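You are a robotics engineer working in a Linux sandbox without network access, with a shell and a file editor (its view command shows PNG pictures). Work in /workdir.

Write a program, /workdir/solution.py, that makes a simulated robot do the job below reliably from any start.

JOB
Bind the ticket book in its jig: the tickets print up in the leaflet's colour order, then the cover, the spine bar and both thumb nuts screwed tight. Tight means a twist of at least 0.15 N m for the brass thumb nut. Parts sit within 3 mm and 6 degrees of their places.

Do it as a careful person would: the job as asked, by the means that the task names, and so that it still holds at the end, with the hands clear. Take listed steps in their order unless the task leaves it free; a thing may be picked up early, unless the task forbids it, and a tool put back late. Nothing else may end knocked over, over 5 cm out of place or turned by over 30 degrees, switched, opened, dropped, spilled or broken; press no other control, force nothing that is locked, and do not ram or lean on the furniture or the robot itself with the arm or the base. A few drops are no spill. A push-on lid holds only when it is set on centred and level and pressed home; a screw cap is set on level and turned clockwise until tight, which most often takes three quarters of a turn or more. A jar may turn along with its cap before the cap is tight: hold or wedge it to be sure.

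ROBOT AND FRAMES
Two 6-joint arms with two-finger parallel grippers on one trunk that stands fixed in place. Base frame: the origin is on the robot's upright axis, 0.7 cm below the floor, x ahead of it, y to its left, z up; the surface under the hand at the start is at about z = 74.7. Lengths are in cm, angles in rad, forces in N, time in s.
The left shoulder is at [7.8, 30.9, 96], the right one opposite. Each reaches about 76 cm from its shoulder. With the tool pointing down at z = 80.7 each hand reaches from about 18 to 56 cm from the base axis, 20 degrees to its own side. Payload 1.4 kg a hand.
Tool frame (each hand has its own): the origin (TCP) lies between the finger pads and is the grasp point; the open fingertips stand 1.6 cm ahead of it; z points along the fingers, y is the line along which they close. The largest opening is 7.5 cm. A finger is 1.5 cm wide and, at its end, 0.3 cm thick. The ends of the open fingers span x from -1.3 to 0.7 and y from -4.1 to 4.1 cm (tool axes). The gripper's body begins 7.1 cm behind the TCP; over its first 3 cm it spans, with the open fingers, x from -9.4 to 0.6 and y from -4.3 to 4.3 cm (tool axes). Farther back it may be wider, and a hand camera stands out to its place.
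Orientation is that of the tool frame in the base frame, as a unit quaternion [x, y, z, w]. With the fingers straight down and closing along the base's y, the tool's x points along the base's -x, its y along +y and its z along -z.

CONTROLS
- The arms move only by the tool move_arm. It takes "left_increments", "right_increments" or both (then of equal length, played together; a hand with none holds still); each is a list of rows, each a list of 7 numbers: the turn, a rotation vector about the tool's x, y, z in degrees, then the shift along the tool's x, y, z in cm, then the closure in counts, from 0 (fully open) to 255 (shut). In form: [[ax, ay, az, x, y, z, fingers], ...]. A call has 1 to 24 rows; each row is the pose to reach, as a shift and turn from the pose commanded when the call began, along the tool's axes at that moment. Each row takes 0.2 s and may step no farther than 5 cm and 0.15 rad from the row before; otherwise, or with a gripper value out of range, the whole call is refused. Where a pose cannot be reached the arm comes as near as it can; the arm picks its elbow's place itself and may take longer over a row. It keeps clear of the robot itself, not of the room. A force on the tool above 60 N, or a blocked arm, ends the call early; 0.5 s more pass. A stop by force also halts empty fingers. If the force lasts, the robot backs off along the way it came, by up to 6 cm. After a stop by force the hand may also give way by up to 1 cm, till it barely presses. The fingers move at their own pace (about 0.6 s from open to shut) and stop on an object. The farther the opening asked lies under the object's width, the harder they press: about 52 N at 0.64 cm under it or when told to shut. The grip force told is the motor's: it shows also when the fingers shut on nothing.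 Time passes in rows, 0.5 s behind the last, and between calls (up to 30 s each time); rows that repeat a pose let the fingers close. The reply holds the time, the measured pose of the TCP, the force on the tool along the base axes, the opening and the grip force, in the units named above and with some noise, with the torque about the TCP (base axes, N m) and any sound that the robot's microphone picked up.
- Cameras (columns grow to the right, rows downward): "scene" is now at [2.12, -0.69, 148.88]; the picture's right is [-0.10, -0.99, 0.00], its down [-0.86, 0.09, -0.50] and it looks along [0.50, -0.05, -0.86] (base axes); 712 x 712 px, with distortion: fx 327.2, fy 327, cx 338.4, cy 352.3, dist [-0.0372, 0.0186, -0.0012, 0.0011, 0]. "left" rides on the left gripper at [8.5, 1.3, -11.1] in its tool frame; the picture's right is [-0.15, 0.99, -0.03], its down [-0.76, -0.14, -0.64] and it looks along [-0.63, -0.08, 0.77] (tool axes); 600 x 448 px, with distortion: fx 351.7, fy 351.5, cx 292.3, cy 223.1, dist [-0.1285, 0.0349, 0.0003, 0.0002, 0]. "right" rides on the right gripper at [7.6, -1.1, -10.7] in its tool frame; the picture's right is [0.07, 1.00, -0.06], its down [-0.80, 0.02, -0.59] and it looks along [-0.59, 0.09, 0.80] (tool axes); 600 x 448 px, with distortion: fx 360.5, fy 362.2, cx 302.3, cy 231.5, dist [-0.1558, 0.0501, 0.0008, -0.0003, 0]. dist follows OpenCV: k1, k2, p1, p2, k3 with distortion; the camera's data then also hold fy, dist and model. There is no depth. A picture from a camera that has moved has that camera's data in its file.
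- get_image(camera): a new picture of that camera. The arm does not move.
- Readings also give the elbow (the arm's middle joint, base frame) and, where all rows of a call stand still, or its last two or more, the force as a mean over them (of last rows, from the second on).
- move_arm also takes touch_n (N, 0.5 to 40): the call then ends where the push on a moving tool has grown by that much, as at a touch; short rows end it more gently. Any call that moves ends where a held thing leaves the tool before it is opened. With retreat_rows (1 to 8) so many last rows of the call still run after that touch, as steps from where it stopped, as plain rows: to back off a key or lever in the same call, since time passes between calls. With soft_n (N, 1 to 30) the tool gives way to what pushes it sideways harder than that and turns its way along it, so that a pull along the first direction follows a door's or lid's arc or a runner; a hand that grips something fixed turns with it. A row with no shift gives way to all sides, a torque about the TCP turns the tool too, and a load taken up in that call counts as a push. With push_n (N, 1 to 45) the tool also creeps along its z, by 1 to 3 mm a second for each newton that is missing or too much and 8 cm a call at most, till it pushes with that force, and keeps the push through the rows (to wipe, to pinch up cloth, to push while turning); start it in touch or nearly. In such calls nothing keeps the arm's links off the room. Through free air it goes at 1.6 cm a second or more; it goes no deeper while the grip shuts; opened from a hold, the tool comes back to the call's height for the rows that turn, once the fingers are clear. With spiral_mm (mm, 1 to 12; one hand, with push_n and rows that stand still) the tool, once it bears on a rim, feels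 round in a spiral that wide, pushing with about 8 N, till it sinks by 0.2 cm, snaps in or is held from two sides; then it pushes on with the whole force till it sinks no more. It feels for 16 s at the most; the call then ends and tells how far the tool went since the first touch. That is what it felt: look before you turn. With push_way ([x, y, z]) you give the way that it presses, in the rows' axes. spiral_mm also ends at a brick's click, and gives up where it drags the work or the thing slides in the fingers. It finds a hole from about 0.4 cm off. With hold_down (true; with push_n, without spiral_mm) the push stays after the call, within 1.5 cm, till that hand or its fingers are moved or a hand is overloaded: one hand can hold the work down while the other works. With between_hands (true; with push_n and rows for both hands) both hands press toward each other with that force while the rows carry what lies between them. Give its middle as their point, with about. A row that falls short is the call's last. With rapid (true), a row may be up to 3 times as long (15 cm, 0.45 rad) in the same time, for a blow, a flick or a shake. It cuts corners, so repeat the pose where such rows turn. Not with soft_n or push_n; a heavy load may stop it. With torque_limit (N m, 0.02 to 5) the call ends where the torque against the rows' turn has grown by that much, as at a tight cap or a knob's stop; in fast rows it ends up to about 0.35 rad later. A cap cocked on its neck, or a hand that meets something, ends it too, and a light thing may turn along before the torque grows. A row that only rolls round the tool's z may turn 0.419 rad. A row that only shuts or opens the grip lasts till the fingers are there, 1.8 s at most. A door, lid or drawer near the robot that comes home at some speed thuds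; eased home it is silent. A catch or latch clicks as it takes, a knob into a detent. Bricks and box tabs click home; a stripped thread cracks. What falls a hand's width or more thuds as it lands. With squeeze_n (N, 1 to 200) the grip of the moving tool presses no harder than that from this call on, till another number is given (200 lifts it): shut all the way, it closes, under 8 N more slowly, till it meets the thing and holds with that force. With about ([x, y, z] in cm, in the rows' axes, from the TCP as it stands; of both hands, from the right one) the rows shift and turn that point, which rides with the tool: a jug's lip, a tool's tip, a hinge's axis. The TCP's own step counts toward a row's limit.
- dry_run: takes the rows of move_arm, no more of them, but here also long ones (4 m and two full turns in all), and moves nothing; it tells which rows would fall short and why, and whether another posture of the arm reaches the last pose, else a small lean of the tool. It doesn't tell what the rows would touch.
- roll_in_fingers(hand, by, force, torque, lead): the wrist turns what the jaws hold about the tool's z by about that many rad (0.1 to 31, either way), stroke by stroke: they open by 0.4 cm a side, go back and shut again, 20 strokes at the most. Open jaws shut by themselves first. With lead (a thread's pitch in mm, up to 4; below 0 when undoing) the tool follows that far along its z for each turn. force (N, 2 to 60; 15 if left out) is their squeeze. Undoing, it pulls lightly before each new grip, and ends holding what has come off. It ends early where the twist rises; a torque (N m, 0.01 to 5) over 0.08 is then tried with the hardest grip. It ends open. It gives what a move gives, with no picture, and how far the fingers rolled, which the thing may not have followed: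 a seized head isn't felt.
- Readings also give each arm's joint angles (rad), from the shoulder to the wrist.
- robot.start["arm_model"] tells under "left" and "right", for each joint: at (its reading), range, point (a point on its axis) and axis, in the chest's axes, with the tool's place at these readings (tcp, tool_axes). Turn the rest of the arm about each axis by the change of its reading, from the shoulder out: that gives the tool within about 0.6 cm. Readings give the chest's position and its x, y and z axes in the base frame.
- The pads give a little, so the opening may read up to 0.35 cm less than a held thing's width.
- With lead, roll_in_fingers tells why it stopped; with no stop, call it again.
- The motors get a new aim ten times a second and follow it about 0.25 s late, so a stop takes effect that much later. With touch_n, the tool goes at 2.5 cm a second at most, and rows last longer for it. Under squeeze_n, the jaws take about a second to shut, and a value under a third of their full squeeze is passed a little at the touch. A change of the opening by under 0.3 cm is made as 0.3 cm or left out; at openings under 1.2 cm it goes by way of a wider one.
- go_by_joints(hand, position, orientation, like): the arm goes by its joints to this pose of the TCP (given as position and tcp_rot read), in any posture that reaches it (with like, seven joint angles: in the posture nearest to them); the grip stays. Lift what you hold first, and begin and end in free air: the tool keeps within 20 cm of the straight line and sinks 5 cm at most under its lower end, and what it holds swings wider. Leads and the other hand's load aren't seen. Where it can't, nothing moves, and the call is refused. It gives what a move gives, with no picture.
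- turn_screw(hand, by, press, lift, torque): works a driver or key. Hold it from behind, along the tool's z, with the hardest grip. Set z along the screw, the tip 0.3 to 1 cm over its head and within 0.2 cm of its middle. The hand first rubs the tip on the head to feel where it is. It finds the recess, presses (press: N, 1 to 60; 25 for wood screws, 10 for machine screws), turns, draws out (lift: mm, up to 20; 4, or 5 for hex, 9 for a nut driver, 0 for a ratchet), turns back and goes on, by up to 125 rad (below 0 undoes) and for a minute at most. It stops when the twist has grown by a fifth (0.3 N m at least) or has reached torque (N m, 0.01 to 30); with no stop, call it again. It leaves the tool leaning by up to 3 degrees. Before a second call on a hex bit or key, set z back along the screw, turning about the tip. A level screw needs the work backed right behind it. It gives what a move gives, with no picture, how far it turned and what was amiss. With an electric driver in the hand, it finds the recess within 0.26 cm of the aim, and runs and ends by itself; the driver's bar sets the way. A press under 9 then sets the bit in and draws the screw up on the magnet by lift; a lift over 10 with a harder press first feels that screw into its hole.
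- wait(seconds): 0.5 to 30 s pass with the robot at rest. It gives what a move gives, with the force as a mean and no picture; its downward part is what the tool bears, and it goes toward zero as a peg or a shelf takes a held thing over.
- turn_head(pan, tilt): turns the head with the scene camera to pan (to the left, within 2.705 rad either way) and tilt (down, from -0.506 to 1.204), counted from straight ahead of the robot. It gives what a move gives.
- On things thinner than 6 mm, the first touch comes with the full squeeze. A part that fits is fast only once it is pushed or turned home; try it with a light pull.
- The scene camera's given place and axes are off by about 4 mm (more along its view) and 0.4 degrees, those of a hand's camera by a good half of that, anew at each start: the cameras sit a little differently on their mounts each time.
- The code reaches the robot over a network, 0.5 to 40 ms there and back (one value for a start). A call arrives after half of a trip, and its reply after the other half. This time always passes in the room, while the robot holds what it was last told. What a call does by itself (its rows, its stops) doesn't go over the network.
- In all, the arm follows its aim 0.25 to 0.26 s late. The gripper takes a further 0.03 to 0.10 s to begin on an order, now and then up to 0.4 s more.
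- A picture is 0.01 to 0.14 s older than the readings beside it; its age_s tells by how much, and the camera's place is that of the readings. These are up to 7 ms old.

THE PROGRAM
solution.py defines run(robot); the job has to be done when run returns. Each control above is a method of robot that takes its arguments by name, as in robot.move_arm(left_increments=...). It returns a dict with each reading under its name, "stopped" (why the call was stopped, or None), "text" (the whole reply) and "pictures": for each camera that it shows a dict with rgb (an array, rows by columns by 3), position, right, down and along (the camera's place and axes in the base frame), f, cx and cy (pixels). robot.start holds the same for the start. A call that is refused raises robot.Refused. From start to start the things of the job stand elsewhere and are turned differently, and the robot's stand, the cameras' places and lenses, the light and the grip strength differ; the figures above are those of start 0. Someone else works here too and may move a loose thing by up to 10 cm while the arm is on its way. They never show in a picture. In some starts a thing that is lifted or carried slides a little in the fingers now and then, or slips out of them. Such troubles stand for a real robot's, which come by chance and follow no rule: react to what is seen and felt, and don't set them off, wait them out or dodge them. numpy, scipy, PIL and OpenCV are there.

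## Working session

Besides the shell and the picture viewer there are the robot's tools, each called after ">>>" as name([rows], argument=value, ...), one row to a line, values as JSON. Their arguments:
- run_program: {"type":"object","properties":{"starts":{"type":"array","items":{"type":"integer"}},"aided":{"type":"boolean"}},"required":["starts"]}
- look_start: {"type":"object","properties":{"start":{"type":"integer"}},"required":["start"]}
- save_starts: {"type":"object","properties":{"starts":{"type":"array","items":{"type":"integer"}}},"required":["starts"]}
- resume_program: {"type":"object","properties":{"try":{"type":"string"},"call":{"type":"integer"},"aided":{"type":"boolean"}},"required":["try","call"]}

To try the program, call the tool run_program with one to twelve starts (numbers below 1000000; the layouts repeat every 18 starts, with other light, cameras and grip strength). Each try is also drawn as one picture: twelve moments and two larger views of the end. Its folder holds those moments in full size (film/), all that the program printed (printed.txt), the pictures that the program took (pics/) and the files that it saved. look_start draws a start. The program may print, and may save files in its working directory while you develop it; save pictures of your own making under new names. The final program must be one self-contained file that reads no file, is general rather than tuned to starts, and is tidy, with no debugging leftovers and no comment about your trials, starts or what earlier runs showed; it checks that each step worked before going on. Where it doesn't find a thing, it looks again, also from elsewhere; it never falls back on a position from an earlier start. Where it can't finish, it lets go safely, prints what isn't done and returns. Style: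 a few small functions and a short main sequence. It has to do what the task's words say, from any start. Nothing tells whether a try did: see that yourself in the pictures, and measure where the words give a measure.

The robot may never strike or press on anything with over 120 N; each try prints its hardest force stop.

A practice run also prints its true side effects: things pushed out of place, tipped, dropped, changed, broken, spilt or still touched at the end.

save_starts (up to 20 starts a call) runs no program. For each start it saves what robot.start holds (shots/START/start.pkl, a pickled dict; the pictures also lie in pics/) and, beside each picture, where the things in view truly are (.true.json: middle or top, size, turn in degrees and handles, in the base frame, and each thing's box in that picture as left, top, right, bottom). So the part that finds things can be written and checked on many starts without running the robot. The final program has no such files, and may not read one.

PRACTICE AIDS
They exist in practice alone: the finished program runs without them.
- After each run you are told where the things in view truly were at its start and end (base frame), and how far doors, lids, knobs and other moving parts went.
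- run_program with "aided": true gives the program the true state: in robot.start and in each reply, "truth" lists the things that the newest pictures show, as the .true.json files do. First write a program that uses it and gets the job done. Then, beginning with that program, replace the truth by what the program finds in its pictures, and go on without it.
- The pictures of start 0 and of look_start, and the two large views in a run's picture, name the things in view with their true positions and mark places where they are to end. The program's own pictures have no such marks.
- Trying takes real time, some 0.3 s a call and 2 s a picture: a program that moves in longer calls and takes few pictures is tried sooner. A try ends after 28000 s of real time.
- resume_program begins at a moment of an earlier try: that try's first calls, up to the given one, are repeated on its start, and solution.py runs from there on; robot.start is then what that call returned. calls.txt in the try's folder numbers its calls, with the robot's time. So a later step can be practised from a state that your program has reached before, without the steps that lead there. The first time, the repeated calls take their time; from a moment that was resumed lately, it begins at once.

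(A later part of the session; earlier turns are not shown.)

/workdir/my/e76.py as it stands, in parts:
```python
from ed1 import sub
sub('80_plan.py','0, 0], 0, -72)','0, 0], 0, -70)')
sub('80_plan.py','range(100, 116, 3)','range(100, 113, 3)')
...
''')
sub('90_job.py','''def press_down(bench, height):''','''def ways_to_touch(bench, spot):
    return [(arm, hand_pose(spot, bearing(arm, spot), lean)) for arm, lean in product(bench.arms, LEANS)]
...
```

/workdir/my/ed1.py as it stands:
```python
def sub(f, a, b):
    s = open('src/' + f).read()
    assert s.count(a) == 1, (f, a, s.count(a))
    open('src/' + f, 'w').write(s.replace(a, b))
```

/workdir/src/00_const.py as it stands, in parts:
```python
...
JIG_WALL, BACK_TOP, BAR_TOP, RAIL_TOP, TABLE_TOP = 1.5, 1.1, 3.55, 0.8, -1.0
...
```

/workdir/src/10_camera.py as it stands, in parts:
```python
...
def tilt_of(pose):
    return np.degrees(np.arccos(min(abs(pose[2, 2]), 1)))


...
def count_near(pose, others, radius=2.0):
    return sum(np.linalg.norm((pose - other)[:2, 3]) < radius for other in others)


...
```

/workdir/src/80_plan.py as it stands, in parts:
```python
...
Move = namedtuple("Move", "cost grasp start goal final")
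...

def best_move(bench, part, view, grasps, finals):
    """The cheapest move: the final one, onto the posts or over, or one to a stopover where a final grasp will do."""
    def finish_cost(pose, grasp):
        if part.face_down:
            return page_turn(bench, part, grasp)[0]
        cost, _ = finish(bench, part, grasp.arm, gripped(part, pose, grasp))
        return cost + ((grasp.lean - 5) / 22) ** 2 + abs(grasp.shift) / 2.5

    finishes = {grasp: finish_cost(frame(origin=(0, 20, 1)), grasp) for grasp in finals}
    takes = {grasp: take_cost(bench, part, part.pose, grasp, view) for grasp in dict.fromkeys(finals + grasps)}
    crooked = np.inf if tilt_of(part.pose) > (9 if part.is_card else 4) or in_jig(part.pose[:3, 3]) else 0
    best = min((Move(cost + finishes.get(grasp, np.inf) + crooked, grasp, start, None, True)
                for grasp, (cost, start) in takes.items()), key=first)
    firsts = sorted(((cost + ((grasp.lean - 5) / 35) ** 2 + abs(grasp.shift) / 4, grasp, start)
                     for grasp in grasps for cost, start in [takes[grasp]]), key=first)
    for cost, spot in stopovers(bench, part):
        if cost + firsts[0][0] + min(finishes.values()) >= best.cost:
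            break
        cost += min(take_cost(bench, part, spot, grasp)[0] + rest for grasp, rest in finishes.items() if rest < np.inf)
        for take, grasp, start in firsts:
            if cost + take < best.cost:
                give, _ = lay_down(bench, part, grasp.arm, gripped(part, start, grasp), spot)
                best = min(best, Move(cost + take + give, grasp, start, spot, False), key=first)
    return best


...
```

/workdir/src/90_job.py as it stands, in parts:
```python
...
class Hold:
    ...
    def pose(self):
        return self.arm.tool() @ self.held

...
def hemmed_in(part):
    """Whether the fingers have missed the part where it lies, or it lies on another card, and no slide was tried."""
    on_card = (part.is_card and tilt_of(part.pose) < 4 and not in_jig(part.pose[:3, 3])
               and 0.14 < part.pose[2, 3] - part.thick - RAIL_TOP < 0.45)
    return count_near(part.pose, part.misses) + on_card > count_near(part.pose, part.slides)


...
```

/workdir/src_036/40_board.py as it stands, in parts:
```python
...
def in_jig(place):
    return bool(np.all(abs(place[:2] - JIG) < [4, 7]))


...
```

>>> run_program(starts=[64,66,59,61], aided=true)

```text
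start 64: the program ran to its end; ended at 877 s after 689 calls; force stops 0; side effects: tbook nut0 is still touched; picture: runs/041_start64/film.png
truly, at the start (base frame, cm): red gift ticket middle [43.5, 42.1, 76.5], turned 68.0 degrees; orange gift ticket middle [37.6, -2.5, 76.5], turned 118.0 degrees; yellow gift ticket middle [45.0, 28.5, 76.5], turned 112.0 degrees; green gift ticket middle [48.0, -0.9, 76.5], turned 94.0 degrees; blue gift ticket middle [39.2, -16.5, 76.5], turned 119.0 degrees; purple gift ticket middle [49.3, -14.8, 76.5], turned -105.0 degrees; pink gift ticket middle [32.4, 41.0, 76.5], turned 95.0 degrees; ticket book cover middle [34.7, 26.9, 76.5], turned 81.0 degrees; spine bar middle [32.3, 12.0, 76.0], turned 80.0 degrees; brass thumb nut middle [32.2, -8.8, 76.1], turned 170.0 degrees; brass thumb nut middle [36.1, 16.8, 76.1], turned -40.0 degrees; grey project board middle [40.0, 12.9, 75.9], turned -84.0 degrees; ticket book back middle [44.5, 13.4, 78.0], turned -84.0 degrees
truly, at the end (base frame, cm): red gift ticket middle [35.0, 33.2, 76.7], turned 160.0 degrees; orange gift ticket middle [44.5, 13.4, 76.9], turned -84.0 degrees; yellow gift ticket middle [44.6, 13.5, 77.1], turned -84.0 degrees; green gift ticket middle [48.5, -0.3, 76.5], turned 104.0 degrees; blue gift ticket middle [39.2, -16.5, 76.5], turned 119.0 degrees; purple gift ticket middle [49.3, -14.8, 76.5], turned -105.0 degrees; pink gift ticket middle [44.5, 13.4, 76.7], turned -84.0 degrees; ticket book cover middle [34.7, 26.8, 76.5], turned 83.0 degrees; spine bar middle [32.3, 12.1, 76.0], turned 79.0 degrees; brass thumb nut middle [46.0, 5.9, 78.1], turned 177.0 degrees; brass thumb nut middle [36.1, 16.8, 76.1], turned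 -40.0 degrees; ticket book back middle [44.5, 13.4, 78.0], turned -84.0 degrees; grey project board middle [40.0, 12.9, 75.9], turned -84.0 degrees; ticket book leaflet middle [71.4, 17.6, 88.0], turned -84.0 degrees

start 66: the program ran to its end; ended at 555 s after 701 calls; force stops 0; side effects: tbook cover is still touched; picture: runs/041_start66/film.png
truly, at the start (base frame, cm): red gift ticket middle [37.2, -17.0, 76.0], turned -82.0 degrees; orange gift ticket middle [44.7, 41.9, 76.0], turned -89.0 degrees; yellow gift ticket middle [33.3, 41.1, 76.0], turned -92.0 degrees; green gift ticket middle [36.8, -3.1, 76.0], turned -51.0 degrees; blue gift ticket middle [48.8, -16.5, 76.0], turned -68.0 degrees; purple gift ticket middle [45.9, 27.3, 76.0], turned 102.0 degrees; pink gift ticket middle [34.4, 26.4, 76.0], turned 122.0 degrees; ticket book cover middle [48.4, -2.3, 76.1], turned 97.0 degrees; spine bar middle [33.0, 10.4, 75.6], turned -94.0 degrees; brass thumb nut middle [51.8, 24.1, 75.7], turned -54.0 degrees; brass thumb nut middle [26.3, 8.1, 75.7], turned 106.0 degrees; grey project board middle [39.9, 12.3, 75.4], turned -86.0 degrees; ticket book back middle [44.6, 12.6, 77.5], turned -86.0 degrees
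truly, at the end (base frame, cm): red gift ticket middle [44.7, 12.4, 79.4], turned -86.0 degrees; orange gift ticket middle [44.7, 41.9, 76.0], turned -89.0 degrees; yellow gift ticket middle [33.3, 41.1, 76.0], turned -92.0 degrees; green gift ticket middle [36.8, -3.1, 76.0], turned -51.0 degrees; blue gift ticket middle [48.8, -16.5, 76.0], turned -68.0 degrees; purple gift ticket middle [45.9, 27.3, 76.0], turned 102.0 degrees; pink gift ticket middle [34.5, 26.5, 76.0], turned 124.0 degrees; ticket book cover middle [44.7, 11.6, 79.2], turned 90.0 degrees; spine bar middle [33.0, 10.4, 75.6], turned -95.0 degrees; brass thumb nut middle [26.3, 8.1, 75.7], turned 106.0 degrees; ticket book back middle [44.6, 12.6, 77.5], turned -86.0 degrees; grey project board middle [39.9, 12.3, 75.4], turned -86.0 degrees; ticket book leaflet middle [72.0, 4.8, 87.5], turned -74.0 degrees

start 59: the program ran to its end; ended at 546 s after 701 calls; force stops 0; side effects: tbook red is still touched; tbook purple is still touched; picture: runs/041_start59/film.png
truly, at the start (base frame, cm): red gift ticket middle [48.2, 22.1, 76.0], turned 75.0 degrees; orange gift ticket middle [36.2, 22.1, 76.0], turned -114.0 degrees; yellow gift ticket middle [46.5, -38.8, 76.0], turned 52.0 degrees; green gift ticket middle [47.2, 7.5, 76.0], turned -116.0 degrees; blue gift ticket middle [46.8, -24.2, 76.0], turned 62.0 degrees; purple gift ticket middle [35.8, 7.4, 76.0], turned 78.0 degrees; pink gift ticket middle [34.8, -23.0, 76.0], turned 119.0 degrees; ticket book cover middle [34.3, -38.2, 76.0], turned 63.0 degrees; spine bar middle [26.9, 11.1, 75.5], turned -53.0 degrees; brass thumb nut middle [54.3, 12.4, 75.6], turned -61.0 degrees; brass thumb nut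 middle [28.9, 3.3, 75.6], turned -39.0 degrees; ticket book back middle [44.8, -8.1, 77.5], turned -91.0 degrees; grey project board middle [39.9, -8.0, 75.4], turned -91.0 degrees; pack of backing boards middle [55.8, 59.8, 75.0], turned -4.0 degrees; ticket book leaflet middle [69.8, -0.8, 87.4], turned -95.0 degrees
truly, at the end (base frame, cm): red gift ticket middle [45.1, -7.8, 79.7], turned -92.0 degrees; orange gift ticket middle [36.2, 22.1, 76.0], turned -114.0 degrees; yellow gift ticket middle [46.5, -38.8, 76.0], turned 52.0 degrees; green gift ticket middle [47.2, 7.5, 76.0], turned -116.0 degrees; blue gift ticket middle [46.8, -24.2, 76.0], turned 62.0 degrees; purple gift ticket middle [45.0, -8.7, 79.5], turned 88.0 degrees; pink gift ticket middle [34.8, -23.0, 76.0], turned 119.0 degrees; ticket book cover middle [34.3, -38.2, 76.0], turned 63.0 degrees; spine bar middle [26.9, 11.1, 75.5], turned -53.0 degrees; brass thumb nut middle [54.3, 12.4, 75.6], turned -61.0 degrees; brass thumb nut middle [28.9, 3.3, 75.6], turned -39.0 degrees; ticket book back middle [44.8, -8.1, 77.5], turned -91.0 degrees; grey project board middle [39.9, -8.0, 75.4], turned -91.0 degrees; ticket book leaflet middle [69.8, -0.8, 87.4], turned -95.0 degrees

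start 61: the program ran to its end; ended at 557 s after 701 calls; force stops 0; side effects: tbook red is still touched; tbook cover is still touched; picture: runs/041_start61/film.png
truly, at the start (base frame, cm): red gift ticket middle [42.5, -3.6, 74.8], turned 126.0 degrees; orange gift ticket middle [43.7, -18.5, 74.8], turned 104.0 degrees; yellow gift ticket middle [41.2, 25.8, 74.8], turned -66.0 degrees; green gift ticket middle [54.4, -3.9, 74.8], turned 95.0 degrees; blue gift ticket middle [55.1, -17.6, 74.8], turned -91.0 degrees; purple gift ticket middle [40.7, 39.9, 74.8], turned 98.0 degrees; pink gift ticket middle [51.8, 40.8, 74.8], turned 108.0 degrees; ticket book cover middle [52.6, 27.2, 74.9], turned 111.0 degrees; spine bar middle [60.3, 21.9, 74.4], turned -86.0 degrees; brass thumb nut middle [33.3, -12.4, 74.5], turned -58.0 degrees; brass thumb nut middle [61.0, 9.1, 74.5], turned -82.0 degrees; grey project board middle [46.4, 11.3, 74.2], turned -87.0 degrees; ticket book back middle [51.1, 11.5, 76.3], turned -87.0 degrees
truly, at the end (base frame, cm): red gift ticket middle [51.1, 11.5, 78.4], turned -86.0 degrees; orange gift ticket middle [43.7, -18.5, 74.8], turned 104.0 degrees; yellow gift ticket middle [41.2, 25.8, 74.8], turned -66.0 degrees; green gift ticket middle [54.4, -3.8, 74.8], turned 95.0 degrees; blue gift ticket middle [55.1, -17.6, 74.8], turned -91.0 degrees; purple gift ticket middle [40.7, 39.9, 74.8], turned 98.0 degrees; pink gift ticket middle [51.8, 40.8, 74.8], turned 108.0 degrees; ticket book cover middle [51.1, 11.5, 78.2], turned 91.0 degrees; spine bar middle [60.3, 22.0, 74.4], turned -86.0 degrees; brass thumb nut middle [33.3, -12.4, 74.5], turned -58.0 degrees; brass thumb nut middle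 [61.0, 9.1, 74.5], turned -82.0 degrees; ticket book back middle [51.1, 11.5, 76.3], turned -87.0 degrees; grey project board middle [46.4, 11.3, 74.2], turned -87.0 degrees; ticket book leaflet middle [77.7, 19.5, 86.3], turned -86.0 degrees
```

```bash
cd /workdir; for s in 64 66 59 61; do echo == $s; grep -E "STEP|plan|TRAP|SLIDE|TROUBLE|gripped|sighted|point at|LANDED|NUT|measured" runs/041_start$s/dev.txt | cut -c1-190 | head -$([ $s = 64 ] && echo 70 || echo 18); done
```

```text
== 64
[50] == STEP 0 red t 29.2 53.4 real 49
[54]   sighted red (7.25 31.00 0.70 yaw 150.0 tilt 0.0)
[54] plan red 0.2 left (-90, 5, 0, 0, 0) from (7.11 31.02 1.00 yaw 152.0 tilt 0.0) to True
[66]   gripped 4.75 [ 0.05 -0.01 -0.06 -0.09 -0.22  0.57]
[69] TRAP red 0.111983977711543 (-5.41 30.62 1.28 yaw -176.0 tilt 0.0)
[80] TROUBLE drop
[84]   sighted red (-4.75 30.50 0.70 yaw -0.0 tilt 0.0)
[84]   measured red [0.59 0.97 0.74 1.41 1.49 1.49 0.79 0.82 1.49 1.49] (-4.82 30.48 1.20 yaw -175.8 tilt 0.2) True
[87]   point at left 0.3 (-4.68 30.52 2.85 yaw 15.7 tilt 5.0)
[95] SLIDE red (-4.82 30.48 1.20 yaw -175.8 tilt 0.2) [4.5 0.  0. ] [ 3.05  0.12 -0.22] [0.2, -0.4, 2.8]
[101]   sighted red (-2.00 30.75 0.70 yaw 170.0 tilt 0.0)
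[101]   measured red [1.11 0.76 1.16 1.05 1.49 1.49 1.49 1.49 0.78 0.73] (-2.09 30.70 0.98 yaw 172.3 tilt 6.0) True
[101] plan red 2.1 left (-90, 5, 0, 0, 0) from (-2.09 30.70 0.98 yaw 172.3 tilt 6.0) to True
[105]   measured red [0.74 0.67 1.39 0.76 1.49 1.49 1.49 1.49 0.69 0.69] (-2.09 30.69 1.02 yaw 172.4 tilt 6.3) True
[107]   measured red [0.56 0.63 1.23 0.79 1.47 1.47 1.47 1.47 0.78 0.78] (-2.09 30.68 1.03 yaw 172.4 tilt 6.1) True
[109]   measured red [0.6  0.56 1.2  0.73 1.46 1.46 1.46 1.46 0.7  0.7 ] (-2.09 30.68 1.04 yaw 172.4 tilt 6.1) True
[110]   gripped 5.11 [ 0.04 -0.06  0.09 -0.03  0.05 -0.2 ]
[149]   LANDED 0 [0. 0. 0.]
[154] == STEP 1 orange t 174.9 53.4 real 229
[160]   sighted orange (-4.25 -16.25 0.70 yaw 20.0 tilt 0.0)
[160] plan orange 1.7 left (90, 5, 0, 0, 0) from (-4.31 -16.34 1.00 yaw -158.4 tilt 0.0) to True
[178]   gripped 4.75 [ 0.12  0.03 -0.02 -0.15 -0.47 -0.05]
[181] TRAP orange 0.10666556165587163 (-10.20 31.20 1.28 yaw 7.0 tilt 0.0)
[192] TROUBLE drop
[196]   sighted orange (-10.25 31.25 0.70 yaw 10.0 tilt 0.0)
[196] plan orange 0.3 left (-90, 5, 0, 0, 0) from (-10.28 31.25 0.20 yaw 6.8 tilt 0.0) to True
[227]   gripped 4.72 [ 0.28 -0.05 -0.06  0.29  0.15 -0.38]
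[256]   LANDED 0 [0. 0. 0.]
[261] == STEP 2 yellow t 296.4 188.2 real 406
[268]   sighted yellow (7.25 16.25 0.70 yaw 20.0 tilt 0.0)
[268] plan yellow-DOWN 12.8 left (-90, 32, np.float64(-4.5), 0, 0) from (7.23 16.21 1.00 yaw -163.7 tilt 0.0) to True
[274]   measured yellow [0.53 0.68 1.49 0.78 1.39 1.39 1.39 1.39 0.83 0.62] (7.23 16.21 1.00 yaw -163.7 tilt 0.0) True
[285]   measured yellow [0.64 0.62 1.01 0.69 1.36 1.36 1.36 1.36 0.72 0.81] (7.10 16.21 1.43 yaw -164.2 tilt 17.2) True
[285] TROUBLE the yellow doesn't lie as it did
[289]   sighted yellow (7.25 16.00 0.70 yaw 20.0 tilt 0.0)
[289] plan yellow-DOWN 16.0 left (-90, 32, np.float64(-4.5), 0, 0) from (7.16 16.18 1.00 yaw -162.7 tilt 0.0) to True
[306]   measured yellow [0.71 0.61 1.12 0.7  1.39 1.42 1.41 1.41 0.71 0.72] (7.02 16.19 1.37 yaw -163.3 tilt 16.0) True
[306] TROUBLE the yellow doesn't lie as it did
[310]   sighted yellow (7.25 16.00 0.70 yaw 20.0 tilt 0.0)
[310] plan yellow-DOWN 17.6 left (90, 5, 0, 0, 0) from (7.08 16.19 1.00 yaw -162.0 tilt 0.0) to (-7.00 -12.00 0.20 yaw -60.0 tilt 0.0)
[324]   gripped 4.75 [ 0.11  0.05 -0.03 -0.21 -0.19  0.11]
[339]   sighted yellow (-6.75 -12.00 0.70 yaw 120.0 tilt 0.0)
[339] plan yellow-DOWN 9.5 left (-90, 29, np.float64(-4.5), 0, 0) from (-6.87 -12.07 0.93 yaw -60.3 tilt 7.2) to True
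[352]   gripped 4.75 [ 0.2   0.01  0.02 -0.07 -0.02 -0.28]
[371]   sighted yellow (-11.00 -21.75 0.70 yaw -0.0 tilt 0.0)
[371] plan yellow-DOWN 18.8 right (90, 5, 0, 0, 0) from (-10.98 -21.45 1.21 yaw -0.4 tilt 9.4) to (-7.00 -12.00 0.20 yaw -60.0 tilt 0.0)
[384]   gripped 4.75 [-0.35 -0.43 -0.84 -0.98  1.05 -0.09]
[401]   sighted yellow (-6.75 -11.75 0.70 yaw 120.0 tilt 0.0)
[401] plan yellow-DOWN 9.3 left (-90, 29, np.float64(-4.5), 0, 0) from (-7.01 -11.89 0.93 yaw -59.2 tilt 7.1) to True
[417]   gripped 4.75 [ 0.19  0.15  0.04  0.49 -0.45  0.06]
[440]   sighted yellow (-11.25 -9.00 0.70 yaw -0.0 tilt 0.0)
[440] plan yellow-DOWN 16.6 left (-90, 5, 0, 0, 0) from (-11.22 -9.16 0.70 yaw -0.1 tilt 4.9) to (-7.00 -6.00 0.20 yaw 120.0 tilt 0.0)
[452]   gripped 4.75 [-0.03 -0.01  0.01 -0.58  0.68  0.43]
[470]   sighted yellow (-7.25 -6.00 0.70 yaw 120.0 tilt 0.0)
[470] plan yellow-DOWN 22.1 left (-90, 5, -1.6, 0, 0) from (-7.16 -6.08 0.68 yaw 119.5 tilt 10.0) to (-3.00 -12.00 0.20 yaw 30.0 tilt 0.0)
[487]   measured yellow [0.97 0.69 1.23 0.42 1.45 1.45 1.45 1.45 0.64 0.64] (-7.15 -6.11 0.71 yaw 119.5 tilt 10.0) True
[498]   gripped 0.0 [ 0.17 -0.16  0.58 -0.51 -0.64 -0.09]
[498] TROUBLE the yellow isn't between the fingers
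[505]   sighted yellow (-6.75 -6.75 0.70 yaw 120.0 tilt 0.0)
[508]   point at right 0.3 (-6.61 -6.95 1.84 yaw 45.7 tilt 5.0)
[516] SLIDE yellow (-6.71 -7.06 0.20 yaw 116.7 tilt 0.0) [-0.  -4.5  0. ] [ 0.   -1.39  0.11] [-0.3, 0.9, 2.8]
[523]   sighted yellow (-6.50 -7.75 0.70 yaw 120.0 tilt 0.0)
[523] plan yellow-DOWN 13.0 left (90, 29, np.float64(4.5), 0, 0) from (-6.65 -8.00 0.20 yaw 116.7 tilt 0.0) to True
[543]   gripped 4.75 [ 0.27 -0.02  0.    1.29 -2.43 -1.03]
[561]   sighted yellow (-3.75 -13.25 0.70 yaw 30.0 tilt 0.0)
[561] plan yellow 0.8 left (90, 5, 0, 0, 0) from (-3.66 -13.42 0.83 yaw -151.6 tilt 5.8) to True
[574]   gripped 4.75 [-0.   -0.05  0.03  0.06 -0.67 -0.21]
[627]   LANDED 0 [0. 0. 0.]
[632] == STEP 3 green t 801.5 740.8 real 1082
[632] == STEP 4 blue t 801.5 740.8 real 1082
== 66
[49] == STEP 0 red t 29.4 53.6 real 49
[53]   sighted red (-5.00 -31.00 0.70 yaw -0.0 tilt 0.0)
[53] plan red 2.9 right (90, -31, 0, 0, 0) from (-4.97 -31.02 1.00 yaw 3.9 tilt 0.0) to True
[63]   gripped 4.77 [-0.09  0.04 -0.04 -0.2   0.08  0.22]
[66] TRAP red 0.1190681403449112 (8.35 -15.69 1.26 yaw 8.0 tilt 0.0)
[77] TROUBLE drop
[81]   sighted red (9.00 -15.50 0.70 yaw 10.0 tilt 0.0)
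[84]   point at right 0.6 (8.20 -15.87 2.90 yaw 29.6 tilt 12.0)
[94] SLIDE red (8.50 -15.70 1.29 yaw 7.7 tilt 0.4) [-4.5  0.   0. ] [-3.13  0.3  -0.05] [-0.5, -1.7, 3.9]
[101]   sighted red (5.25 -15.50 1.90 yaw 20.0 tilt 0.0)
[101] plan red 16.6 left (-90, -12, 0, 0, 0) from (5.48 -15.25 1.26 yaw 20.5 tilt 9.2) to (-7.00 6.00 0.20 yaw 90.0 tilt 0.0)
[107]   measured red [0.71 0.56 0.91 0.64 1.47 1.3  1.47 1.3  0.69 0.57] (5.50 -15.23 1.26 yaw 20.5 tilt 8.6) True
[109]   measured red [0.74 0.67 0.82 0.64 1.49 1.49 1.49 1.32 0.74 0.66] (5.50 -15.25 1.25 yaw 20.4 tilt 8.4) True
[112]   measured red [0.78 0.66 0.72 0.64 0.93 1.44 1.44 1.44 0.74 0.73] (5.47 -15.25 1.24 yaw 20.4 tilt 8.7) True
[113]   gripped 5.0 [-0.08 -0.03 -0.01 -0.51  0.23 -0.  ]
[128]   sighted red (-7.25 6.00 0.70 yaw 90.0 tilt 0.0)
[128]   measured red [1.1  0.66 1.15 0.93 1.36 1.36 1.38 1.36 0.76 0.76] (-7.15 6.13 0.93 yaw 91.2 tilt 8.2) True
[128] plan red 3.0 left (-90, 5, 1.6, 0, 0) from (-7.15 6.13 0.93 yaw 91.2 tilt 8.2) to True
== 59
[49] == STEP 0 red t 28.7 51.8 real 49
[54]   sighted red (7.75 31.00 0.70 yaw 170.0 tilt 0.0)
[54] plan red 1.4 left (-90, -19, 0, 0, 0) from (7.69 31.12 1.00 yaw 166.6 tilt 0.0) to True
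[64]   gripped 4.98 [-0.03  0.04  0.05 -0.17  0.1  -0.  ]
[67] TRAP red 0.10753603974943582 (-4.01 16.19 1.29 yaw -6.0 tilt 0.0)
[79] TROUBLE drop
[83]   sighted red (-4.25 16.50 0.70 yaw 170.0 tilt 0.0)
[83]   measured red [0.42 0.77 0.76 1.49 1.49 1.49 0.64 0.82 1.49 1.49] (-4.40 16.53 1.22 yaw -5.0 tilt 0.2) True
[86]   point at left 0.3 (-4.28 16.45 2.86 yaw -34.8 tilt 5.0)
[95] SLIDE red (-4.40 16.53 1.22 yaw -5.0 tilt 0.2) [3.9  2.25 0.  ] [ 3.81  1.98 -0.53] [-0.7, 0.6, 2.5]
[101]   sighted red (-0.75 18.50 0.70 yaw -0.0 tilt 0.0)
[101] plan red 8.4 left (-90, 5, 0, 0, 0) from (-1.00 18.50 0.79 yaw -0.3 tilt 10.1) to (-7.00 0.00 0.20 yaw -0.0 tilt 0.0)
[111]   gripped 4.95 [-0.01  0.11  0.03 -0.33  0.03  0.15]
[127]   sighted red (-7.25 -0.25 0.70 yaw -0.0 tilt 0.0)
[127] plan red 0.2 right (90, 5, 0, 0, 0) from (-7.10 -0.16 0.39 yaw -0.5 tilt 1.1) to True
[134]   measured red [1.1  0.71 0.6  0.5  1.48 1.48 1.48 1.48 0.8  0.8 ] (-7.10 -0.19 0.45 yaw -0.5 tilt 0.1) True
[141]   gripped 5.01 [-0.13 -0.19 -0.01 -0.05  0.42 -0.22]
[487] TROUBLE the red doesn't go onto the posts
== 61
[51] == STEP 0 red t 29.2 53.4 real 51
[55]   sighted red (-4.75 -15.50 0.70 yaw 30.0 tilt 0.0)
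[55] plan red 2.6 right (90, 5, 0, 0, 0) from (-4.88 -15.49 1.00 yaw -146.7 tilt 0.0) to (-4.88 -15.49 1.00 yaw -0.0 tilt 0.0)
[70]   gripped 4.87 [ 0.06 -0.05  0.1   0.52  0.45 -0.24]
[85]   sighted red (-4.75 -15.50 0.70 yaw -0.0 tilt 0.0)
[85] plan red 0.4 left (-90, -5, 0, 0, 0) from (-4.78 -15.68 1.00 yaw 0.2 tilt 0.0) to True
[108]   gripped 4.87 [ 0.08  0.02 -0.04 -0.54 -0.03 -0.14]
[111] TRAP red 0.09664496496874797 (7.64 17.01 1.34 yaw 23.0 tilt 0.0)
[122] TROUBLE drop
[126]   sighted red (7.50 16.75 0.70 yaw 30.0 tilt 0.0)
[126]   measured red [0.73 0.63 1.36 0.66 1.34 1.34 1.34 1.36 0.69 0.84] (7.15 16.79 1.32 yaw 25.9 tilt 0.6) True
[129]   point at left 0.3 (7.30 16.77 2.97 yaw -6.0 tilt 5.0)
[136] SLIDE red (7.15 16.79 1.32 yaw 25.9 tilt 0.6) [-3.9   2.25  0.  ] [-3.29  1.88 -0.61] [2.1, -0.5, 3.7]
[142]   sighted red (4.50 18.00 0.70 yaw 10.0 tilt 0.0)
[142]   measured red [0.79 0.85 0.92 0.48 1.48 1.48 1.48 1.48 0.59 0.77] (4.26 18.01 1.08 yaw 6.5 tilt 10.4) True
[142] plan red 6.9 left (-90, 5, 0, 0, 0) from (4.26 18.01 1.08 yaw 6.5 tilt 10.4) to (-7.00 0.00 0.20 yaw -0.0 tilt 0.0)
[146]   measured red [0.82 0.65 0.88 0.89 0.84 0.83 1.45 1.46 0.83 0.73] (4.28 18.03 1.05 yaw 6.4 tilt 11.0) True
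[148]   measured red [0.67 0.64 0.82 0.8  1.44 1.44 1.44 1.44 0.75 0.57] (4.28 18.02 1.01 yaw 6.3 tilt 10.3) True
```

```bash
cd /workdir; grep -E "STEP|plan|TRAP|SLIDE|TROUBLE|gripped|sighted|point at|LANDED|NUT|nut" runs/041_start64/dev.txt | tail -22 | cut -c1-170; for s in 66 61; do grep -E "plan|TROUBLE|gripped" runs/041_start$s/dev.txt | tail -6 | cut -c1-170; done; cat my/mon.py; python3 my/mon.py 041_start59 3 0.6 83 101 109 127 134 150
```

```text
[632] == STEP 7 cover t 801.5 740.8 real 1082
[632] == STEP 8 bar t 801.5 740.8 real 1082
[632] == STEP 9 nut t 801.5 740.8 real 1082
[638]   sighted nut (-10.75 -22.50 0.70 yaw -0.0 tilt 0.0)
[641]   nut flat [-10.79 -22.43   1.07] 1.18 free (-10.82 -22.49 1.06 yaw 152.9 tilt 8.6) 1.19
[641] plan nut 1.9 right (90, -25, 0, 0, 0) from (-10.79 -22.43 1.00 yaw -60.0 tilt 0.0) to True
[645]   nut measured [-10.71 -22.37   1.  ] 0.84
[647]   nut measured [-10.74 -22.39   1.  ] 0.92
[650]   nut measured [-10.75 -22.42   1.  ] 0.95
[651]   gripped 1.58 [ 0.05  0.   -0.02  0.11  0.32 -0.03]
[654] TRAP nut 0.004610328377184551 (6.00 -8.45 1.30 yaw -0.0 tilt 0.0)
[665] TROUBLE drop
[671]   sighted nut (6.00 -8.50 0.70 yaw -0.0 tilt 0.0)
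[675]   nut flat [ 6.03 -8.55  1.01] 1.17 free (5.98 -8.51 1.04 yaw -139.4 tilt 5.7) 1.17
[675] plan nut 1.0 left (90, 5, 0, 0, 0) from (6.03 -8.55 1.00 yaw 180.0 tilt 0.0) to True
[679]   nut measured [ 6.   -8.58  1.  ] 0.93
[682]   nut measured [ 6.01 -8.65  1.  ] 0.88
[685]   nut measured [ 6.   -8.51  1.  ] 0.88
[686]   gripped 1.58 [-0.13 -0.06  0.04  0.44 -0.33 -0.05]
[689] NUT TAKEN
    if part.name in ("red", "orange", "yellow", "nut"): _fit_on(bench, part)
    dev("NUT TAKEN"); raise SystemError("dev stop: done")
[113]   gripped 5.0 [-0.08 -0.03 -0.01 -0.51  0.23 -0.  ]
[128] plan red 3.0 left (-90, 5, 1.6, 0, 0) from (-7.15 6.13 0.93 yaw 91.2 tilt 8.2) to True
[156]   gripped 4.96 [-0.22  0.12  0.02  0.2   0.37 -0.09]
[512] TROUBLE the red doesn't go onto the posts
[525] plan red 0.2 left (-90, 5, 0, 0, 0) from (-11.14 9.21 0.46 yaw 0.7 tilt 1.3) to True
[546]   gripped 5.0 [-0.09  0.11 -0.04  1.05 -0.02 -0.43]
[152]   gripped 5.08 [ 0.06  0.05  0.06 -0.61 -0.09 -0.17]
[167] plan red 0.2 left (-90, 5, 0, 0, 0) from (-6.98 0.08 0.52 yaw 0.4 tilt 0.3) to True
[180]   gripped 5.04 [-0.03  0.19 -0.02 -0.34 -0.04 -0.14]
[551] TROUBLE the red doesn't go onto the posts
[564] plan red 0.2 left (-90, 5, 0, 0, 0) from (-11.04 0.27 0.20 yaw -0.3 tilt 0.0) to True
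[576]   gripped 5.04 [ 0.   -0.04 -0.04  0.45 -0.13 -0.25]
# usage: mon.py RUN cols scale calls... (or a-b ranges): montage of raw pics -> my/m.png
import sys,glob,cv2,numpy as np,os
run,cols,sc=sys.argv[1],int(sys.argv[2]),float(sys.argv[3])
F=sorted((int(os.path.basename(f).split('_')[0]),f) for f in glob.glob(f'/workdir/runs/{run}/pics/*.png'))
out=[]
for a in sys.argv[4:]:
    lo,hi=(map(int,a.split('-')) if '-' in a else (int(a),int(a)))
    for n,f in F:
        if lo<=n<=hi:
            im=cv2.imread(f)
            if 'scene' in f: im=im[100:548,56:656]
            im=cv2.resize(im,None,fx=sc,fy=sc,interpolation=cv2.INTER_AREA); cv2.putText(im,str(n),(4,16),0,.55,(0,255,0),2); out.append(im)
while len(out)%cols: out.append(out[0]*0)
cv2.imwrite('/workdir/my/m.png',np.vstack([np.hstack(out[i:i+cols]) for i in range(0,len(out),cols)]))
```

View /workdir/my/m.png

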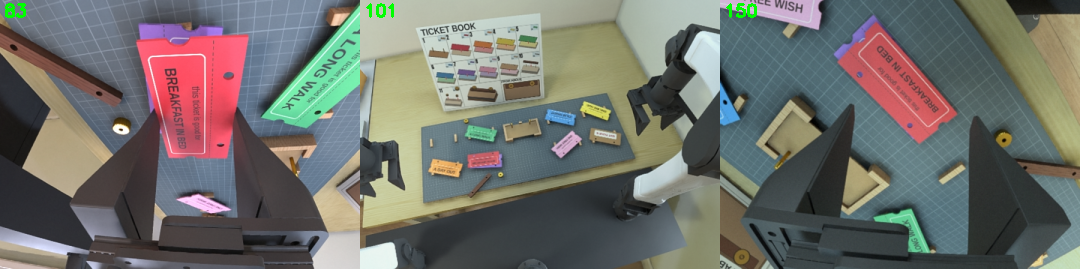

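```bash
cd /workdir; awk -F'[][]' '$2>=110 && $2<=160' runs/041_start64/dev.txt | cut -c1-170 | tail -22; grep -n "def looks_right" -A22 src/55_find.py; ls runs/041_start64/pics | sed -n '55,85p' | tr '\n' ' '; grep -n "def raw" -A14 my/dev.py
```

```text
[110]   gripped 5.11 [ 0.04 -0.06  0.09 -0.03  0.05 -0.2 ]
[111]     held (-1.64 31.50 0.98 yaw 159.6 tilt 6.0) 0.73 moved [  0.42   0.85  -0.05  -1.32  -0.27 -12.78] 5.11
[130]     aim 3 [ 0.17 -0.12  0.49 -1.1  -0.73 -0.14] [0.01 0.01 0.01]
[132]     held (5.10 -0.13 4.39 yaw 0.2 tilt 1.3) 1.0 moved [ 0.02 -0.1  -0.15  0.93 -0.89  0.39] 5.08
[132]     depth -0.08 (5.10 -0.13 4.39 yaw 0.2 tilt 1.3) [-3.9, 1.7, 4.8]
[134]     depth -0.08 (5.09 -0.13 4.40 yaw 0.2 tilt 1.3) [0.9, -0.9, 2.8]
[147]     aim 4 [ 0.07 -0.05  0.3   0.7  -0.6   0.01] [0.03 0.   0.  ]
[149]     depth 0.53 (4.87 0.12 3.77 yaw -0.1 tilt 1.3) [-2.7, 1.4, -0.2]
[149]   LANDED 0 [0. 0. 0.]
[150]   lowered 1.77 (5.01 0.02 2.86 yaw -0.0 tilt 0.5) [1.0, -0.2, -0.4]
[154]   seated? (4.93 -0.04 1.32 yaw 0.1 tilt 0.3) 0.9 home (5.00 0.00 1.30 yaw -0.0 tilt 0.0)
[154] == STEP 1 orange t 174.9 53.4 real 229
[160]   sighted orange (-4.25 -16.25 0.70 yaw 20.0 tilt 0.0)
[160] plan orange 1.7 left (90, 5, 0, 0, 0) from (-4.31 -16.34 1.00 yaw -158.4 tilt 0.0) to True
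79:def looks_right(view, part, pose):
80-    """Whether the thing at a pose has this part's colour; the cover's face has a pale label, and the bar is darker."""
81-    middle = np.array([[x, y, 0] for x in (-1.6, -0.8, 0.1) for y in np.linspace(-3.8, 3.8, 20)])
82-    colours = []
83-    for points in (part.plain, middle):
84-        pixels = view.project(apply(pose, points))
85-        if view.sees(pixels).sum() < 4:
86-            return False
87-        shade = np.median(sample(view.shade, pixels[view.sees(pixels)]), 0)
88-        colours.append(describe_colour(shade - view.board_colour))
89-    view.colours = colours  # DEV
90-    (own, label), stacked = colours, in_jig(pose[:3, 3])
91-    gap = colour_gap(own, COLOURS[part.name])
92-    if part.kind == "bar":
93-        return gap < 2.5 and own[2] < (-0.15 if stacked else 0.3)
94-    rivals = [part.beneath] if stacked else list(TICKETS) if part.kind == "ticket" else []
95-    labelled = label[1] < 0.6 * own[1] and label[2] > own[2] + 0.1
96-    return (gap < 3 and (labelled == (part.kind == "cover") or not shows_print(view, pose))
97-            and all(gap <= colour_gap(own, COLOURS[rival]) for rival in rivals))
98-
99-
100-def recognise(view, part, guess, least=0.95):
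101-    """The pose of a card or the bar near a rough guess, or None; lying flat on something, if it may be."""
129_left.json 129_left.png 131_left.json 131_left.png 138_left.json 138_left.png 142_left.json 142_left.png 145_left.json 145_left.png 146_left.json 146_left.png 148_left.json 148_left.png 150_left.json 150_left.png 152_left.json 152_left.png 155_left.json 155_left.png 157_left.json 157_left.png 158_left.json 158_left.png 160_left.json 160_left.png 162_left.json 162_left.png 164_left.json 164_left.png 166_left.json 35:def raw(run,call,board,opening=7.5):
36-    f=glob.glob(f'/workdir/runs/{run}/pics/{call:03d}_*.json')[0]; hand=f.split('_')[-1][:-5]
37-    v=View(dict(json.load(open(f)),rgb=cv2.imread(f[:-4]+'png')[...,::-1]))
38-    if hand!='scene':
39-        R={'left':([8.5,1.3,-11.1],[[-0.15,0.99,-0.03],[-0.76,-0.14,-0.64],[-0.63,-0.08,0.77]]),'right':([7.6,-1.1,-10.7],[[0.07,1,-0.06],[-0.8,0.02,-0.59],[-0.59,0.09,0.8]])}[hand]
40-        v0=View(dict(json.load(open(f'/workdir/runs/{run}/pics/000_{hand}.json')),rgb=v.rgb))
41-        v.free=blur(v.rgb.max(2).astype(np.float32),2)>0
42-        v.free[330:]=False
43-    v.pose=board.from_base(v.read); v.placed=hand!='scene' and locate_on_grid(v,2.0)
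44-    if hand=='scene': v.bare,v.board_colour=board_pixels(v)
45-    return v
46-def mkbench(run,call=None):
47-    c=pickle.load(open(f'/workdir/runs/{run}/cal.pkl','rb')); b=Bench.__new__(Bench); b.order,b.leaflet,b.board=c['order'],c['leaflet'],Board(*c['board']); b.arms=[]
48-    for h,s,(bv,m,o,k) in zip(('left','right'),(1,-1),c['arms']):
49-        a=Arm.__new__(Arm); a.hand,a.side,a.board,a.mount,a.offsets,a.residue=h,s,Board(*bv),m,o,np.zeros(6); b.arms.append(a)
```

```bash
cd /workdir; cat > my/e77.py <<'E'
from ed1 import sub
sub('90_job.py','''    """Whether the fingers have missed the part where it lies, or it lies on another card, and no slide was tried."""
    on_card = (part.is_card and tilt_of(part.pose) < 4 and not in_jig(part.pose[:3, 3])
               and 0.14 < part.pose[2, 3] - part.thick - RAIL_TOP < 0.45)
    return count_near(part.pose, part.misses) + on_card > count_near(part.pose, part.slides)
''','''    """Whether the fingers have missed the part where it lies, or it covers a card there, and no slide was tried."""
    return count_near(part.pose, part.misses) + covers_card(part, 0) > count_near(part.pose, part.slides)
''')
sub('80_plan.py','''def best_move(''','''def covers_card(part, floor):
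    """Whether a card lies flat on another one, which lies at this height."""
    return part.is_card and tilt_of(part.pose) < 4 and 0.14 < part.pose[2, 3] - part.thick - floor < 0.4


def best_move(''')
sub('80_plan.py','''    crooked = np.inf if tilt_of(part.pose) > (9 if part.is_card else 4) or in_jig(part.pose[:3, 3]) else 0
    best = min((Move(cost + finishes.get(grasp, np.inf) + crooked, grasp, start, None, True)
''','''    awkward = tilt_of(part.pose) > (9 if part.is_card else 4) or in_jig(part.pose[:3, 3]) or covers_card(part, RAIL_TOP)
    best = min((Move(np.inf if awkward else cost + finishes.get(grasp, np.inf), grasp, start, None, True)
''')
E
PYTHONPATH=my python3 my/e77.py; sed -i 's/if part.name in ("red", "orange", "yellow", "nut")/if part.name in DEV["only"]/' my/x8.py; my/exp.sh "most=5,limit=330,only=('red',)" my/x8.py; sed -n 100,125p src/55_find.py
```

```text
def recognise(view, part, guess, least=0.95):
    """The pose of a card or the bar near a rough guess, or None; lying flat on something, if it may be."""
    def fit(start, freedom, reaches, bonus):
        pose, agreement = fit_part(view, part, start, freedom, reaches)
        sunk = pose[2, 3] < floor_under(pose[:3, 3]) + part.thick - 0.8
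        return support(agreement) + 0.5 * support(agreement[part.on_hole]) + bonus - sunk, pose

    levels = [floor_under(guess[:3, 3])] + [RAIL_TOP] * part.is_card + [part.level] * in_jig(guess[:3, 3])
    places = [view.on_level(view.project(guess[:3, 3]), level + part.thick)[0] for level in levels]
    fits = [fit(frame(turn("z", yaw_of(guess) + half), place), FLAT, (16, 10, 6, 3, 2), 0.1)
            for place in places for half in (0, 180)[:1 + part.is_card]]
    fits += [fit(start, [1, 1, 1, 0.2, 0.2 if part.is_card else 0.003, 0.2], reaches, 0)
             for start in (max(fits, key=first)[1], guess, guess @ frame(turn("z", 180)))
             for reaches in ((8, 4, 2), (26, 18, 12, 7, 4, 2))]
    score, pose = max(fits, key=first)
    view.fits = np.array([f[0] for f in fits]), pose  # DEV
    return pose if score > least and looks_right(view, part, pose) else None


def nut_outline(view, centres, axes):
    """For nuts with these middles and axes: pixels round each outline, and the way out there."""
    sight = unit(centres[0] - view.pose[:3, 3])
    across = unit(np.cross(sight, view.pose[:3, 1]))
    outward = circle(24) @ [across, np.cross(sight, across), sight]
    along = (axes @ outward.T)[..., None]
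    points = (centres[:, None] + 0.77 * unit(outward - along * axes[:, None])
```

>>> run_program(starts=[66,59,61], aided=true)

```text
start 66: the program ran to its end; ended at 282 s after 331 calls; force stops 0; side effects: tbook cover is still touched; picture: runs/042_start66/film.png
truly, at the start (base frame, cm): red gift ticket middle [37.2, -17.0, 76.0], turned -82.0 degrees; orange gift ticket middle [44.7, 41.9, 76.0], turned -89.0 degrees; yellow gift ticket middle [33.3, 41.1, 76.0], turned -92.0 degrees; green gift ticket middle [36.8, -3.1, 76.0], turned -51.0 degrees; blue gift ticket middle [48.8, -16.5, 76.0], turned -68.0 degrees; purple gift ticket middle [45.9, 27.3, 76.0], turned 102.0 degrees; pink gift ticket middle [34.4, 26.4, 76.0], turned 122.0 degrees; ticket book cover middle [48.4, -2.3, 76.1], turned 97.0 degrees; spine bar middle [33.0, 10.4, 75.6], turned -94.0 degrees; brass thumb nut middle [51.8, 24.1, 75.7], turned -54.0 degrees; brass thumb nut middle [26.3, 8.1, 75.7], turned 106.0 degrees; grey project board middle [39.9, 12.3, 75.4], turned -86.0 degrees; ticket book back middle [44.6, 12.6, 77.5], turned -86.0 degrees
truly, at the end (base frame, cm): red gift ticket middle [44.9, 12.5, 79.6], turned -86.0 degrees; orange gift ticket middle [44.7, 41.9, 76.0], turned -89.0 degrees; yellow gift ticket middle [33.3, 41.1, 76.0], turned -92.0 degrees; green gift ticket middle [36.8, -3.1, 76.0], turned -51.0 degrees; blue gift ticket middle [48.8, -16.5, 76.0], turned -68.0 degrees; purple gift ticket middle [45.9, 27.3, 76.0], turned 102.0 degrees; pink gift ticket middle [34.4, 26.4, 76.0], turned 122.0 degrees; ticket book cover middle [44.9, 12.4, 79.4], turned 93.0 degrees; spine bar middle [33.0, 10.4, 75.6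], turned -94.0 degrees; brass thumb nut middle [26.3, 8.1, 75.7], turned 106.0 degrees; ticket book back middle [44.6, 12.6, 77.5], turned -86.0 degrees; grey project board middle [39.9, 12.3, 75.4], turned -86.0 degrees; ticket book leaflet middle [72.0, 4.8, 87.5], turned -74.0 degrees

start 59: the program ran to its end; ended at 330 s after 331 calls; force stops 0; side effects: tbook red is still touched; tbook purple is still touched; picture: runs/042_start59/film.png
truly, at the start (base frame, cm): red gift ticket middle [48.2, 22.1, 76.0], turned 75.0 degrees; orange gift ticket middle [36.2, 22.1, 76.0], turned -114.0 degrees; yellow gift ticket middle [46.5, -38.8, 76.0], turned 52.0 degrees; green gift ticket middle [47.2, 7.5, 76.0], turned -116.0 degrees; blue gift ticket middle [46.8, -24.2, 76.0], turned 62.0 degrees; purple gift ticket middle [35.8, 7.4, 76.0], turned 78.0 degrees; pink gift ticket middle [34.8, -23.0, 76.0], turned 119.0 degrees; ticket book cover middle [34.3, -38.2, 76.0], turned 63.0 degrees; spine bar middle [26.9, 11.1, 75.5], turned -53.0 degrees; brass thumb nut middle [54.3, 12.4, 75.6], turned -61.0 degrees; brass thumb nut middle [28.9, 3.3, 75.6], turned -39.0 degrees; ticket book back middle [44.8, -8.1, 77.5], turned -91.0 degrees; grey project board middle [39.9, -8.0, 75.4], turned -91.0 degrees; pack of backing boards middle [55.8, 59.8, 75.0], turned -4.0 degrees; ticket book leaflet middle [69.8, -0.8, 87.4], turned -95.0 degrees
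truly, at the end (base frame, cm): red gift ticket middle [45.0, -8.0, 79.8], turned -91.0 degrees; orange gift ticket middle [36.2, 22.1, 76.0], turned -114.0 degrees; yellow gift ticket middle [46.5, -38.8, 76.0], turned 52.0 degrees; green gift ticket middle [47.2, 7.5, 76.0], turned -116.0 degrees; blue gift ticket middle [46.8, -24.2, 76.0], turned 62.0 degrees; purple gift ticket middle [45.0, -9.2, 79.6], turned 89.0 degrees; pink gift ticket middle [34.8, -23.0, 76.0], turned 119.0 degrees; ticket book cover middle [34.3, -38.2, 76.0], turned 63.0 degrees; spine bar middle [26.9, 11.1, 75.5], turned -53.0 degrees; brass thumb nut middle [54.3, 12.4, 75.6], turned -61.0 degrees; brass thumb nut middle [28.9, 3.3, 75.6], turned -39.0 degrees; ticket book back middle [44.8, -8.1, 77.5], turned -91.0 degrees; grey project board middle [39.9, -8.0, 75.4], turned -91.0 degrees; ticket book leaflet middle [69.8, -0.8, 87.4], turned -95.0 degrees

start 61: the program ran to its end; ended at 365 s after 331 calls; force stops 0; side effects: none; picture: runs/042_start61/film.png
truly, at the start (base frame, cm): red gift ticket middle [42.5, -3.6, 74.8], turned 126.0 degrees; orange gift ticket middle [43.7, -18.5, 74.8], turned 104.0 degrees; yellow gift ticket middle [41.2, 25.8, 74.8], turned -66.0 degrees; green gift ticket middle [54.4, -3.9, 74.8], turned 95.0 degrees; blue gift ticket middle [55.1, -17.6, 74.8], turned -91.0 degrees; purple gift ticket middle [40.7, 39.9, 74.8], turned 98.0 degrees; pink gift ticket middle [51.8, 40.8, 74.8], turned 108.0 degrees; ticket book cover middle [52.6, 27.2, 74.9], turned 111.0 degrees; spine bar middle [60.3, 21.9, 74.4], turned -86.0 degrees; brass thumb nut middle [33.3, -12.4, 74.5], turned -58.0 degrees;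 brass thumb nut middle [61.0, 9.1, 74.5], turned -82.0 degrees; grey project board middle [46.4, 11.3, 74.2], turned -87.0 degrees; ticket book back middle [51.1, 11.5, 76.3], turned -87.0 degrees
truly, at the end (base frame, cm): red gift ticket middle [37.2, 7.8, 73.8], turned -88.0 degrees; orange gift ticket middle [43.7, -18.5, 74.9], turned 104.0 degrees; yellow gift ticket middle [41.2, 25.8, 74.9], turned -66.0 degrees; green gift ticket middle [54.4, -3.8, 74.9], turned 95.0 degrees; blue gift ticket middle [55.1, -17.6, 74.9], turned -91.0 degrees; purple gift ticket middle [40.7, 39.9, 74.9], turned 98.0 degrees; pink gift ticket middle [51.8, 40.8, 74.9], turned 108.0 degrees; ticket book cover middle [37.0, 1.1, 74.5], turned 95.0 degrees; spine bar middle [60.3, 22.0, 74.4], turned -86.0 degrees; brass thumb nut middle [33.3, -12.3, 74.5], turned -58.0 degrees; brass thumb nut middle [61.0, 9.1, 74.5], turned -82.0 degrees; grey project board middle [46.4, 11.3, 74.3], turned -87.0 degrees; ticket book back middle [51.1, 11.6, 76.4], turned -87.0 degrees
```

```bash
cd /workdir; for s in 66 59 61; do echo == $s; grep -E "plan|TRAP|SLIDE|TROUBLE|gripped|point at|LANDED|set down" runs/042_start$s/dev.txt | cut -c1-170 | sed -n '/TRAP/,$p'; done; grep -n "def floor_under" -A8 src/*.py
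```

```text
== 66
[66] TRAP red 0.11877279861000266 (8.35 -15.69 1.26 yaw 8.0 tilt 0.0)
[74]   set down (8.40 -15.93 1.88 yaw 7.6 tilt 1.2) for (8.35 -15.69 1.34 yaw 8.0 tilt 0.0)
[77] TROUBLE drop
[81] plan red 15.1 right (90, -12, 0, 0, 0) from (8.19 -15.88 1.29 yaw 7.4 tilt 0.4) to (-11.00 6.00 0.20 yaw -0.0 tilt 0.0)
[98]   gripped 5.03 [-0.28 -0.1  -0.68 -0.45  0.13  0.03]
[106]   set down (-11.04 5.98 1.11 yaw 0.4 tilt 0.4) for (-11.00 6.00 1.04 yaw -0.0 tilt 0.0)
[114] plan red 0.2 left (-90, 5, 0, 0, 0) from (-10.99 6.00 0.20 yaw 0.5 tilt 0.0) to True
[127]   gripped 5.0 [-0.06  0.17  0.02  0.81  0.14  0.  ]
== 59
[71] TRAP red 0.10835976655576629 (-4.01 16.19 1.29 yaw -6.0 tilt 0.0)
[80]   set down (-3.95 16.59 1.74 yaw -5.3 tilt 0.9) for (-4.01 16.19 1.37 yaw -6.0 tilt 0.0)
[83] TROUBLE drop
[87] plan red 5.4 left (-90, 5, 0, 0, 0) from (-4.66 16.65 1.21 yaw -5.6 tilt 0.3) to (-7.00 0.00 0.20 yaw -0.0 tilt 0.0)
[104]   gripped 5.13 [-0.37  0.44 -0.91  0.83  0.99 -0.08]
[111]   set down (-6.96 -0.10 1.37 yaw -0.3 tilt 0.2) for (-7.00 0.00 1.30 yaw -0.0 tilt 0.0)
[122]   point at left 0.3 (-7.12 -0.01 2.10 yaw -53.2 tilt 5.0)
[133] SLIDE red (-7.03 -0.13 0.46 yaw -0.4 tilt 0.6) [-4.5  0.   0. ] [-3.   -0.53 -0.1 ] [2.0, -1.0, 3.5]
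[143]   point at left 0.3 (-9.70 -0.39 2.10 yaw -56.0 tilt 5.0)
[158] SLIDE red (-9.78 -0.27 0.46 yaw -2.5 tilt 0.4) [3.9  2.25 0.  ] [ 3.62  1.97 -0.17] [-0.5, -1.5, 3.1]
[165] plan red 0.6 right (90, 5, 0, 0, 0) from (-6.31 1.51 0.45 yaw -2.4 tilt 0.4) to True
[180]   gripped 5.01 [-0.2   0.02 -0.09  0.41  0.28 -0.06]
== 61
[98] TRAP red 0.09621624351579415 (7.64 17.01 1.34 yaw 23.0 tilt 0.0)
[106]   set down (7.62 16.91 1.64 yaw 23.2 tilt 0.4) for (7.64 17.01 1.42 yaw 23.0 tilt 0.0)
[109] TROUBLE drop
[113] plan red 5.4 left (-90, 5, 0, 0, 0) from (7.34 16.90 1.25 yaw 24.5 tilt 0.9) to (-7.00 0.00 0.20 yaw -0.0 tilt 0.0)
[133]   gripped 5.19 [-0.51  0.22 -0.72  0.07  1.18 -0.11]
[143]   set down (-6.96 -0.03 1.15 yaw 0.3 tilt 0.8) for (-7.00 0.00 1.13 yaw -0.0 tilt 0.0)
[153]   point at left 0.3 (-6.89 -0.11 2.16 yaw -33.1 tilt 5.0)
[160] SLIDE red (-7.01 -0.03 0.52 yaw 0.4 tilt 0.2) [-2.25 -3.9   0.  ] [-1.98 -3.91 -0.15] [0.6, 0.3, 5.1]
[166] plan red 0.3 left (-90, 5, 0, 0, 0) from (-8.90 -3.60 0.20 yaw -5.1 tilt 0.0) to True
[179]   gripped 5.04 [-0.09  0.13  0.08  0.18  0.26 -0.32]
[282] TROUBLE the red can't be lined up with the posts
[290]   set down (-11.05 -8.95 0.65 yaw -0.2 tilt 0.2) for (-11.00 -9.00 0.58 yaw -0.0 tilt 0.0)
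src/40_board.py:20:def floor_under(points):
src/40_board.py-21-    return np.where(np.all(abs(points[..., :2]) < BOARD / 2 + 0.3, axis=-1), 0.0, TABLE_TOP)
src/40_board.py-22-
src/40_board.py-23-
src/40_board.py-24-def in_jig(place):
src/40_board.py-25-    return bool(np.all(abs(place[:2] - JIG) < [4, 7]))
src/40_board.py-26-
src/40_board.py-27-
src/40_board.py-28-def best_on_lattice(score, centre, reach, counts, rounds):
```

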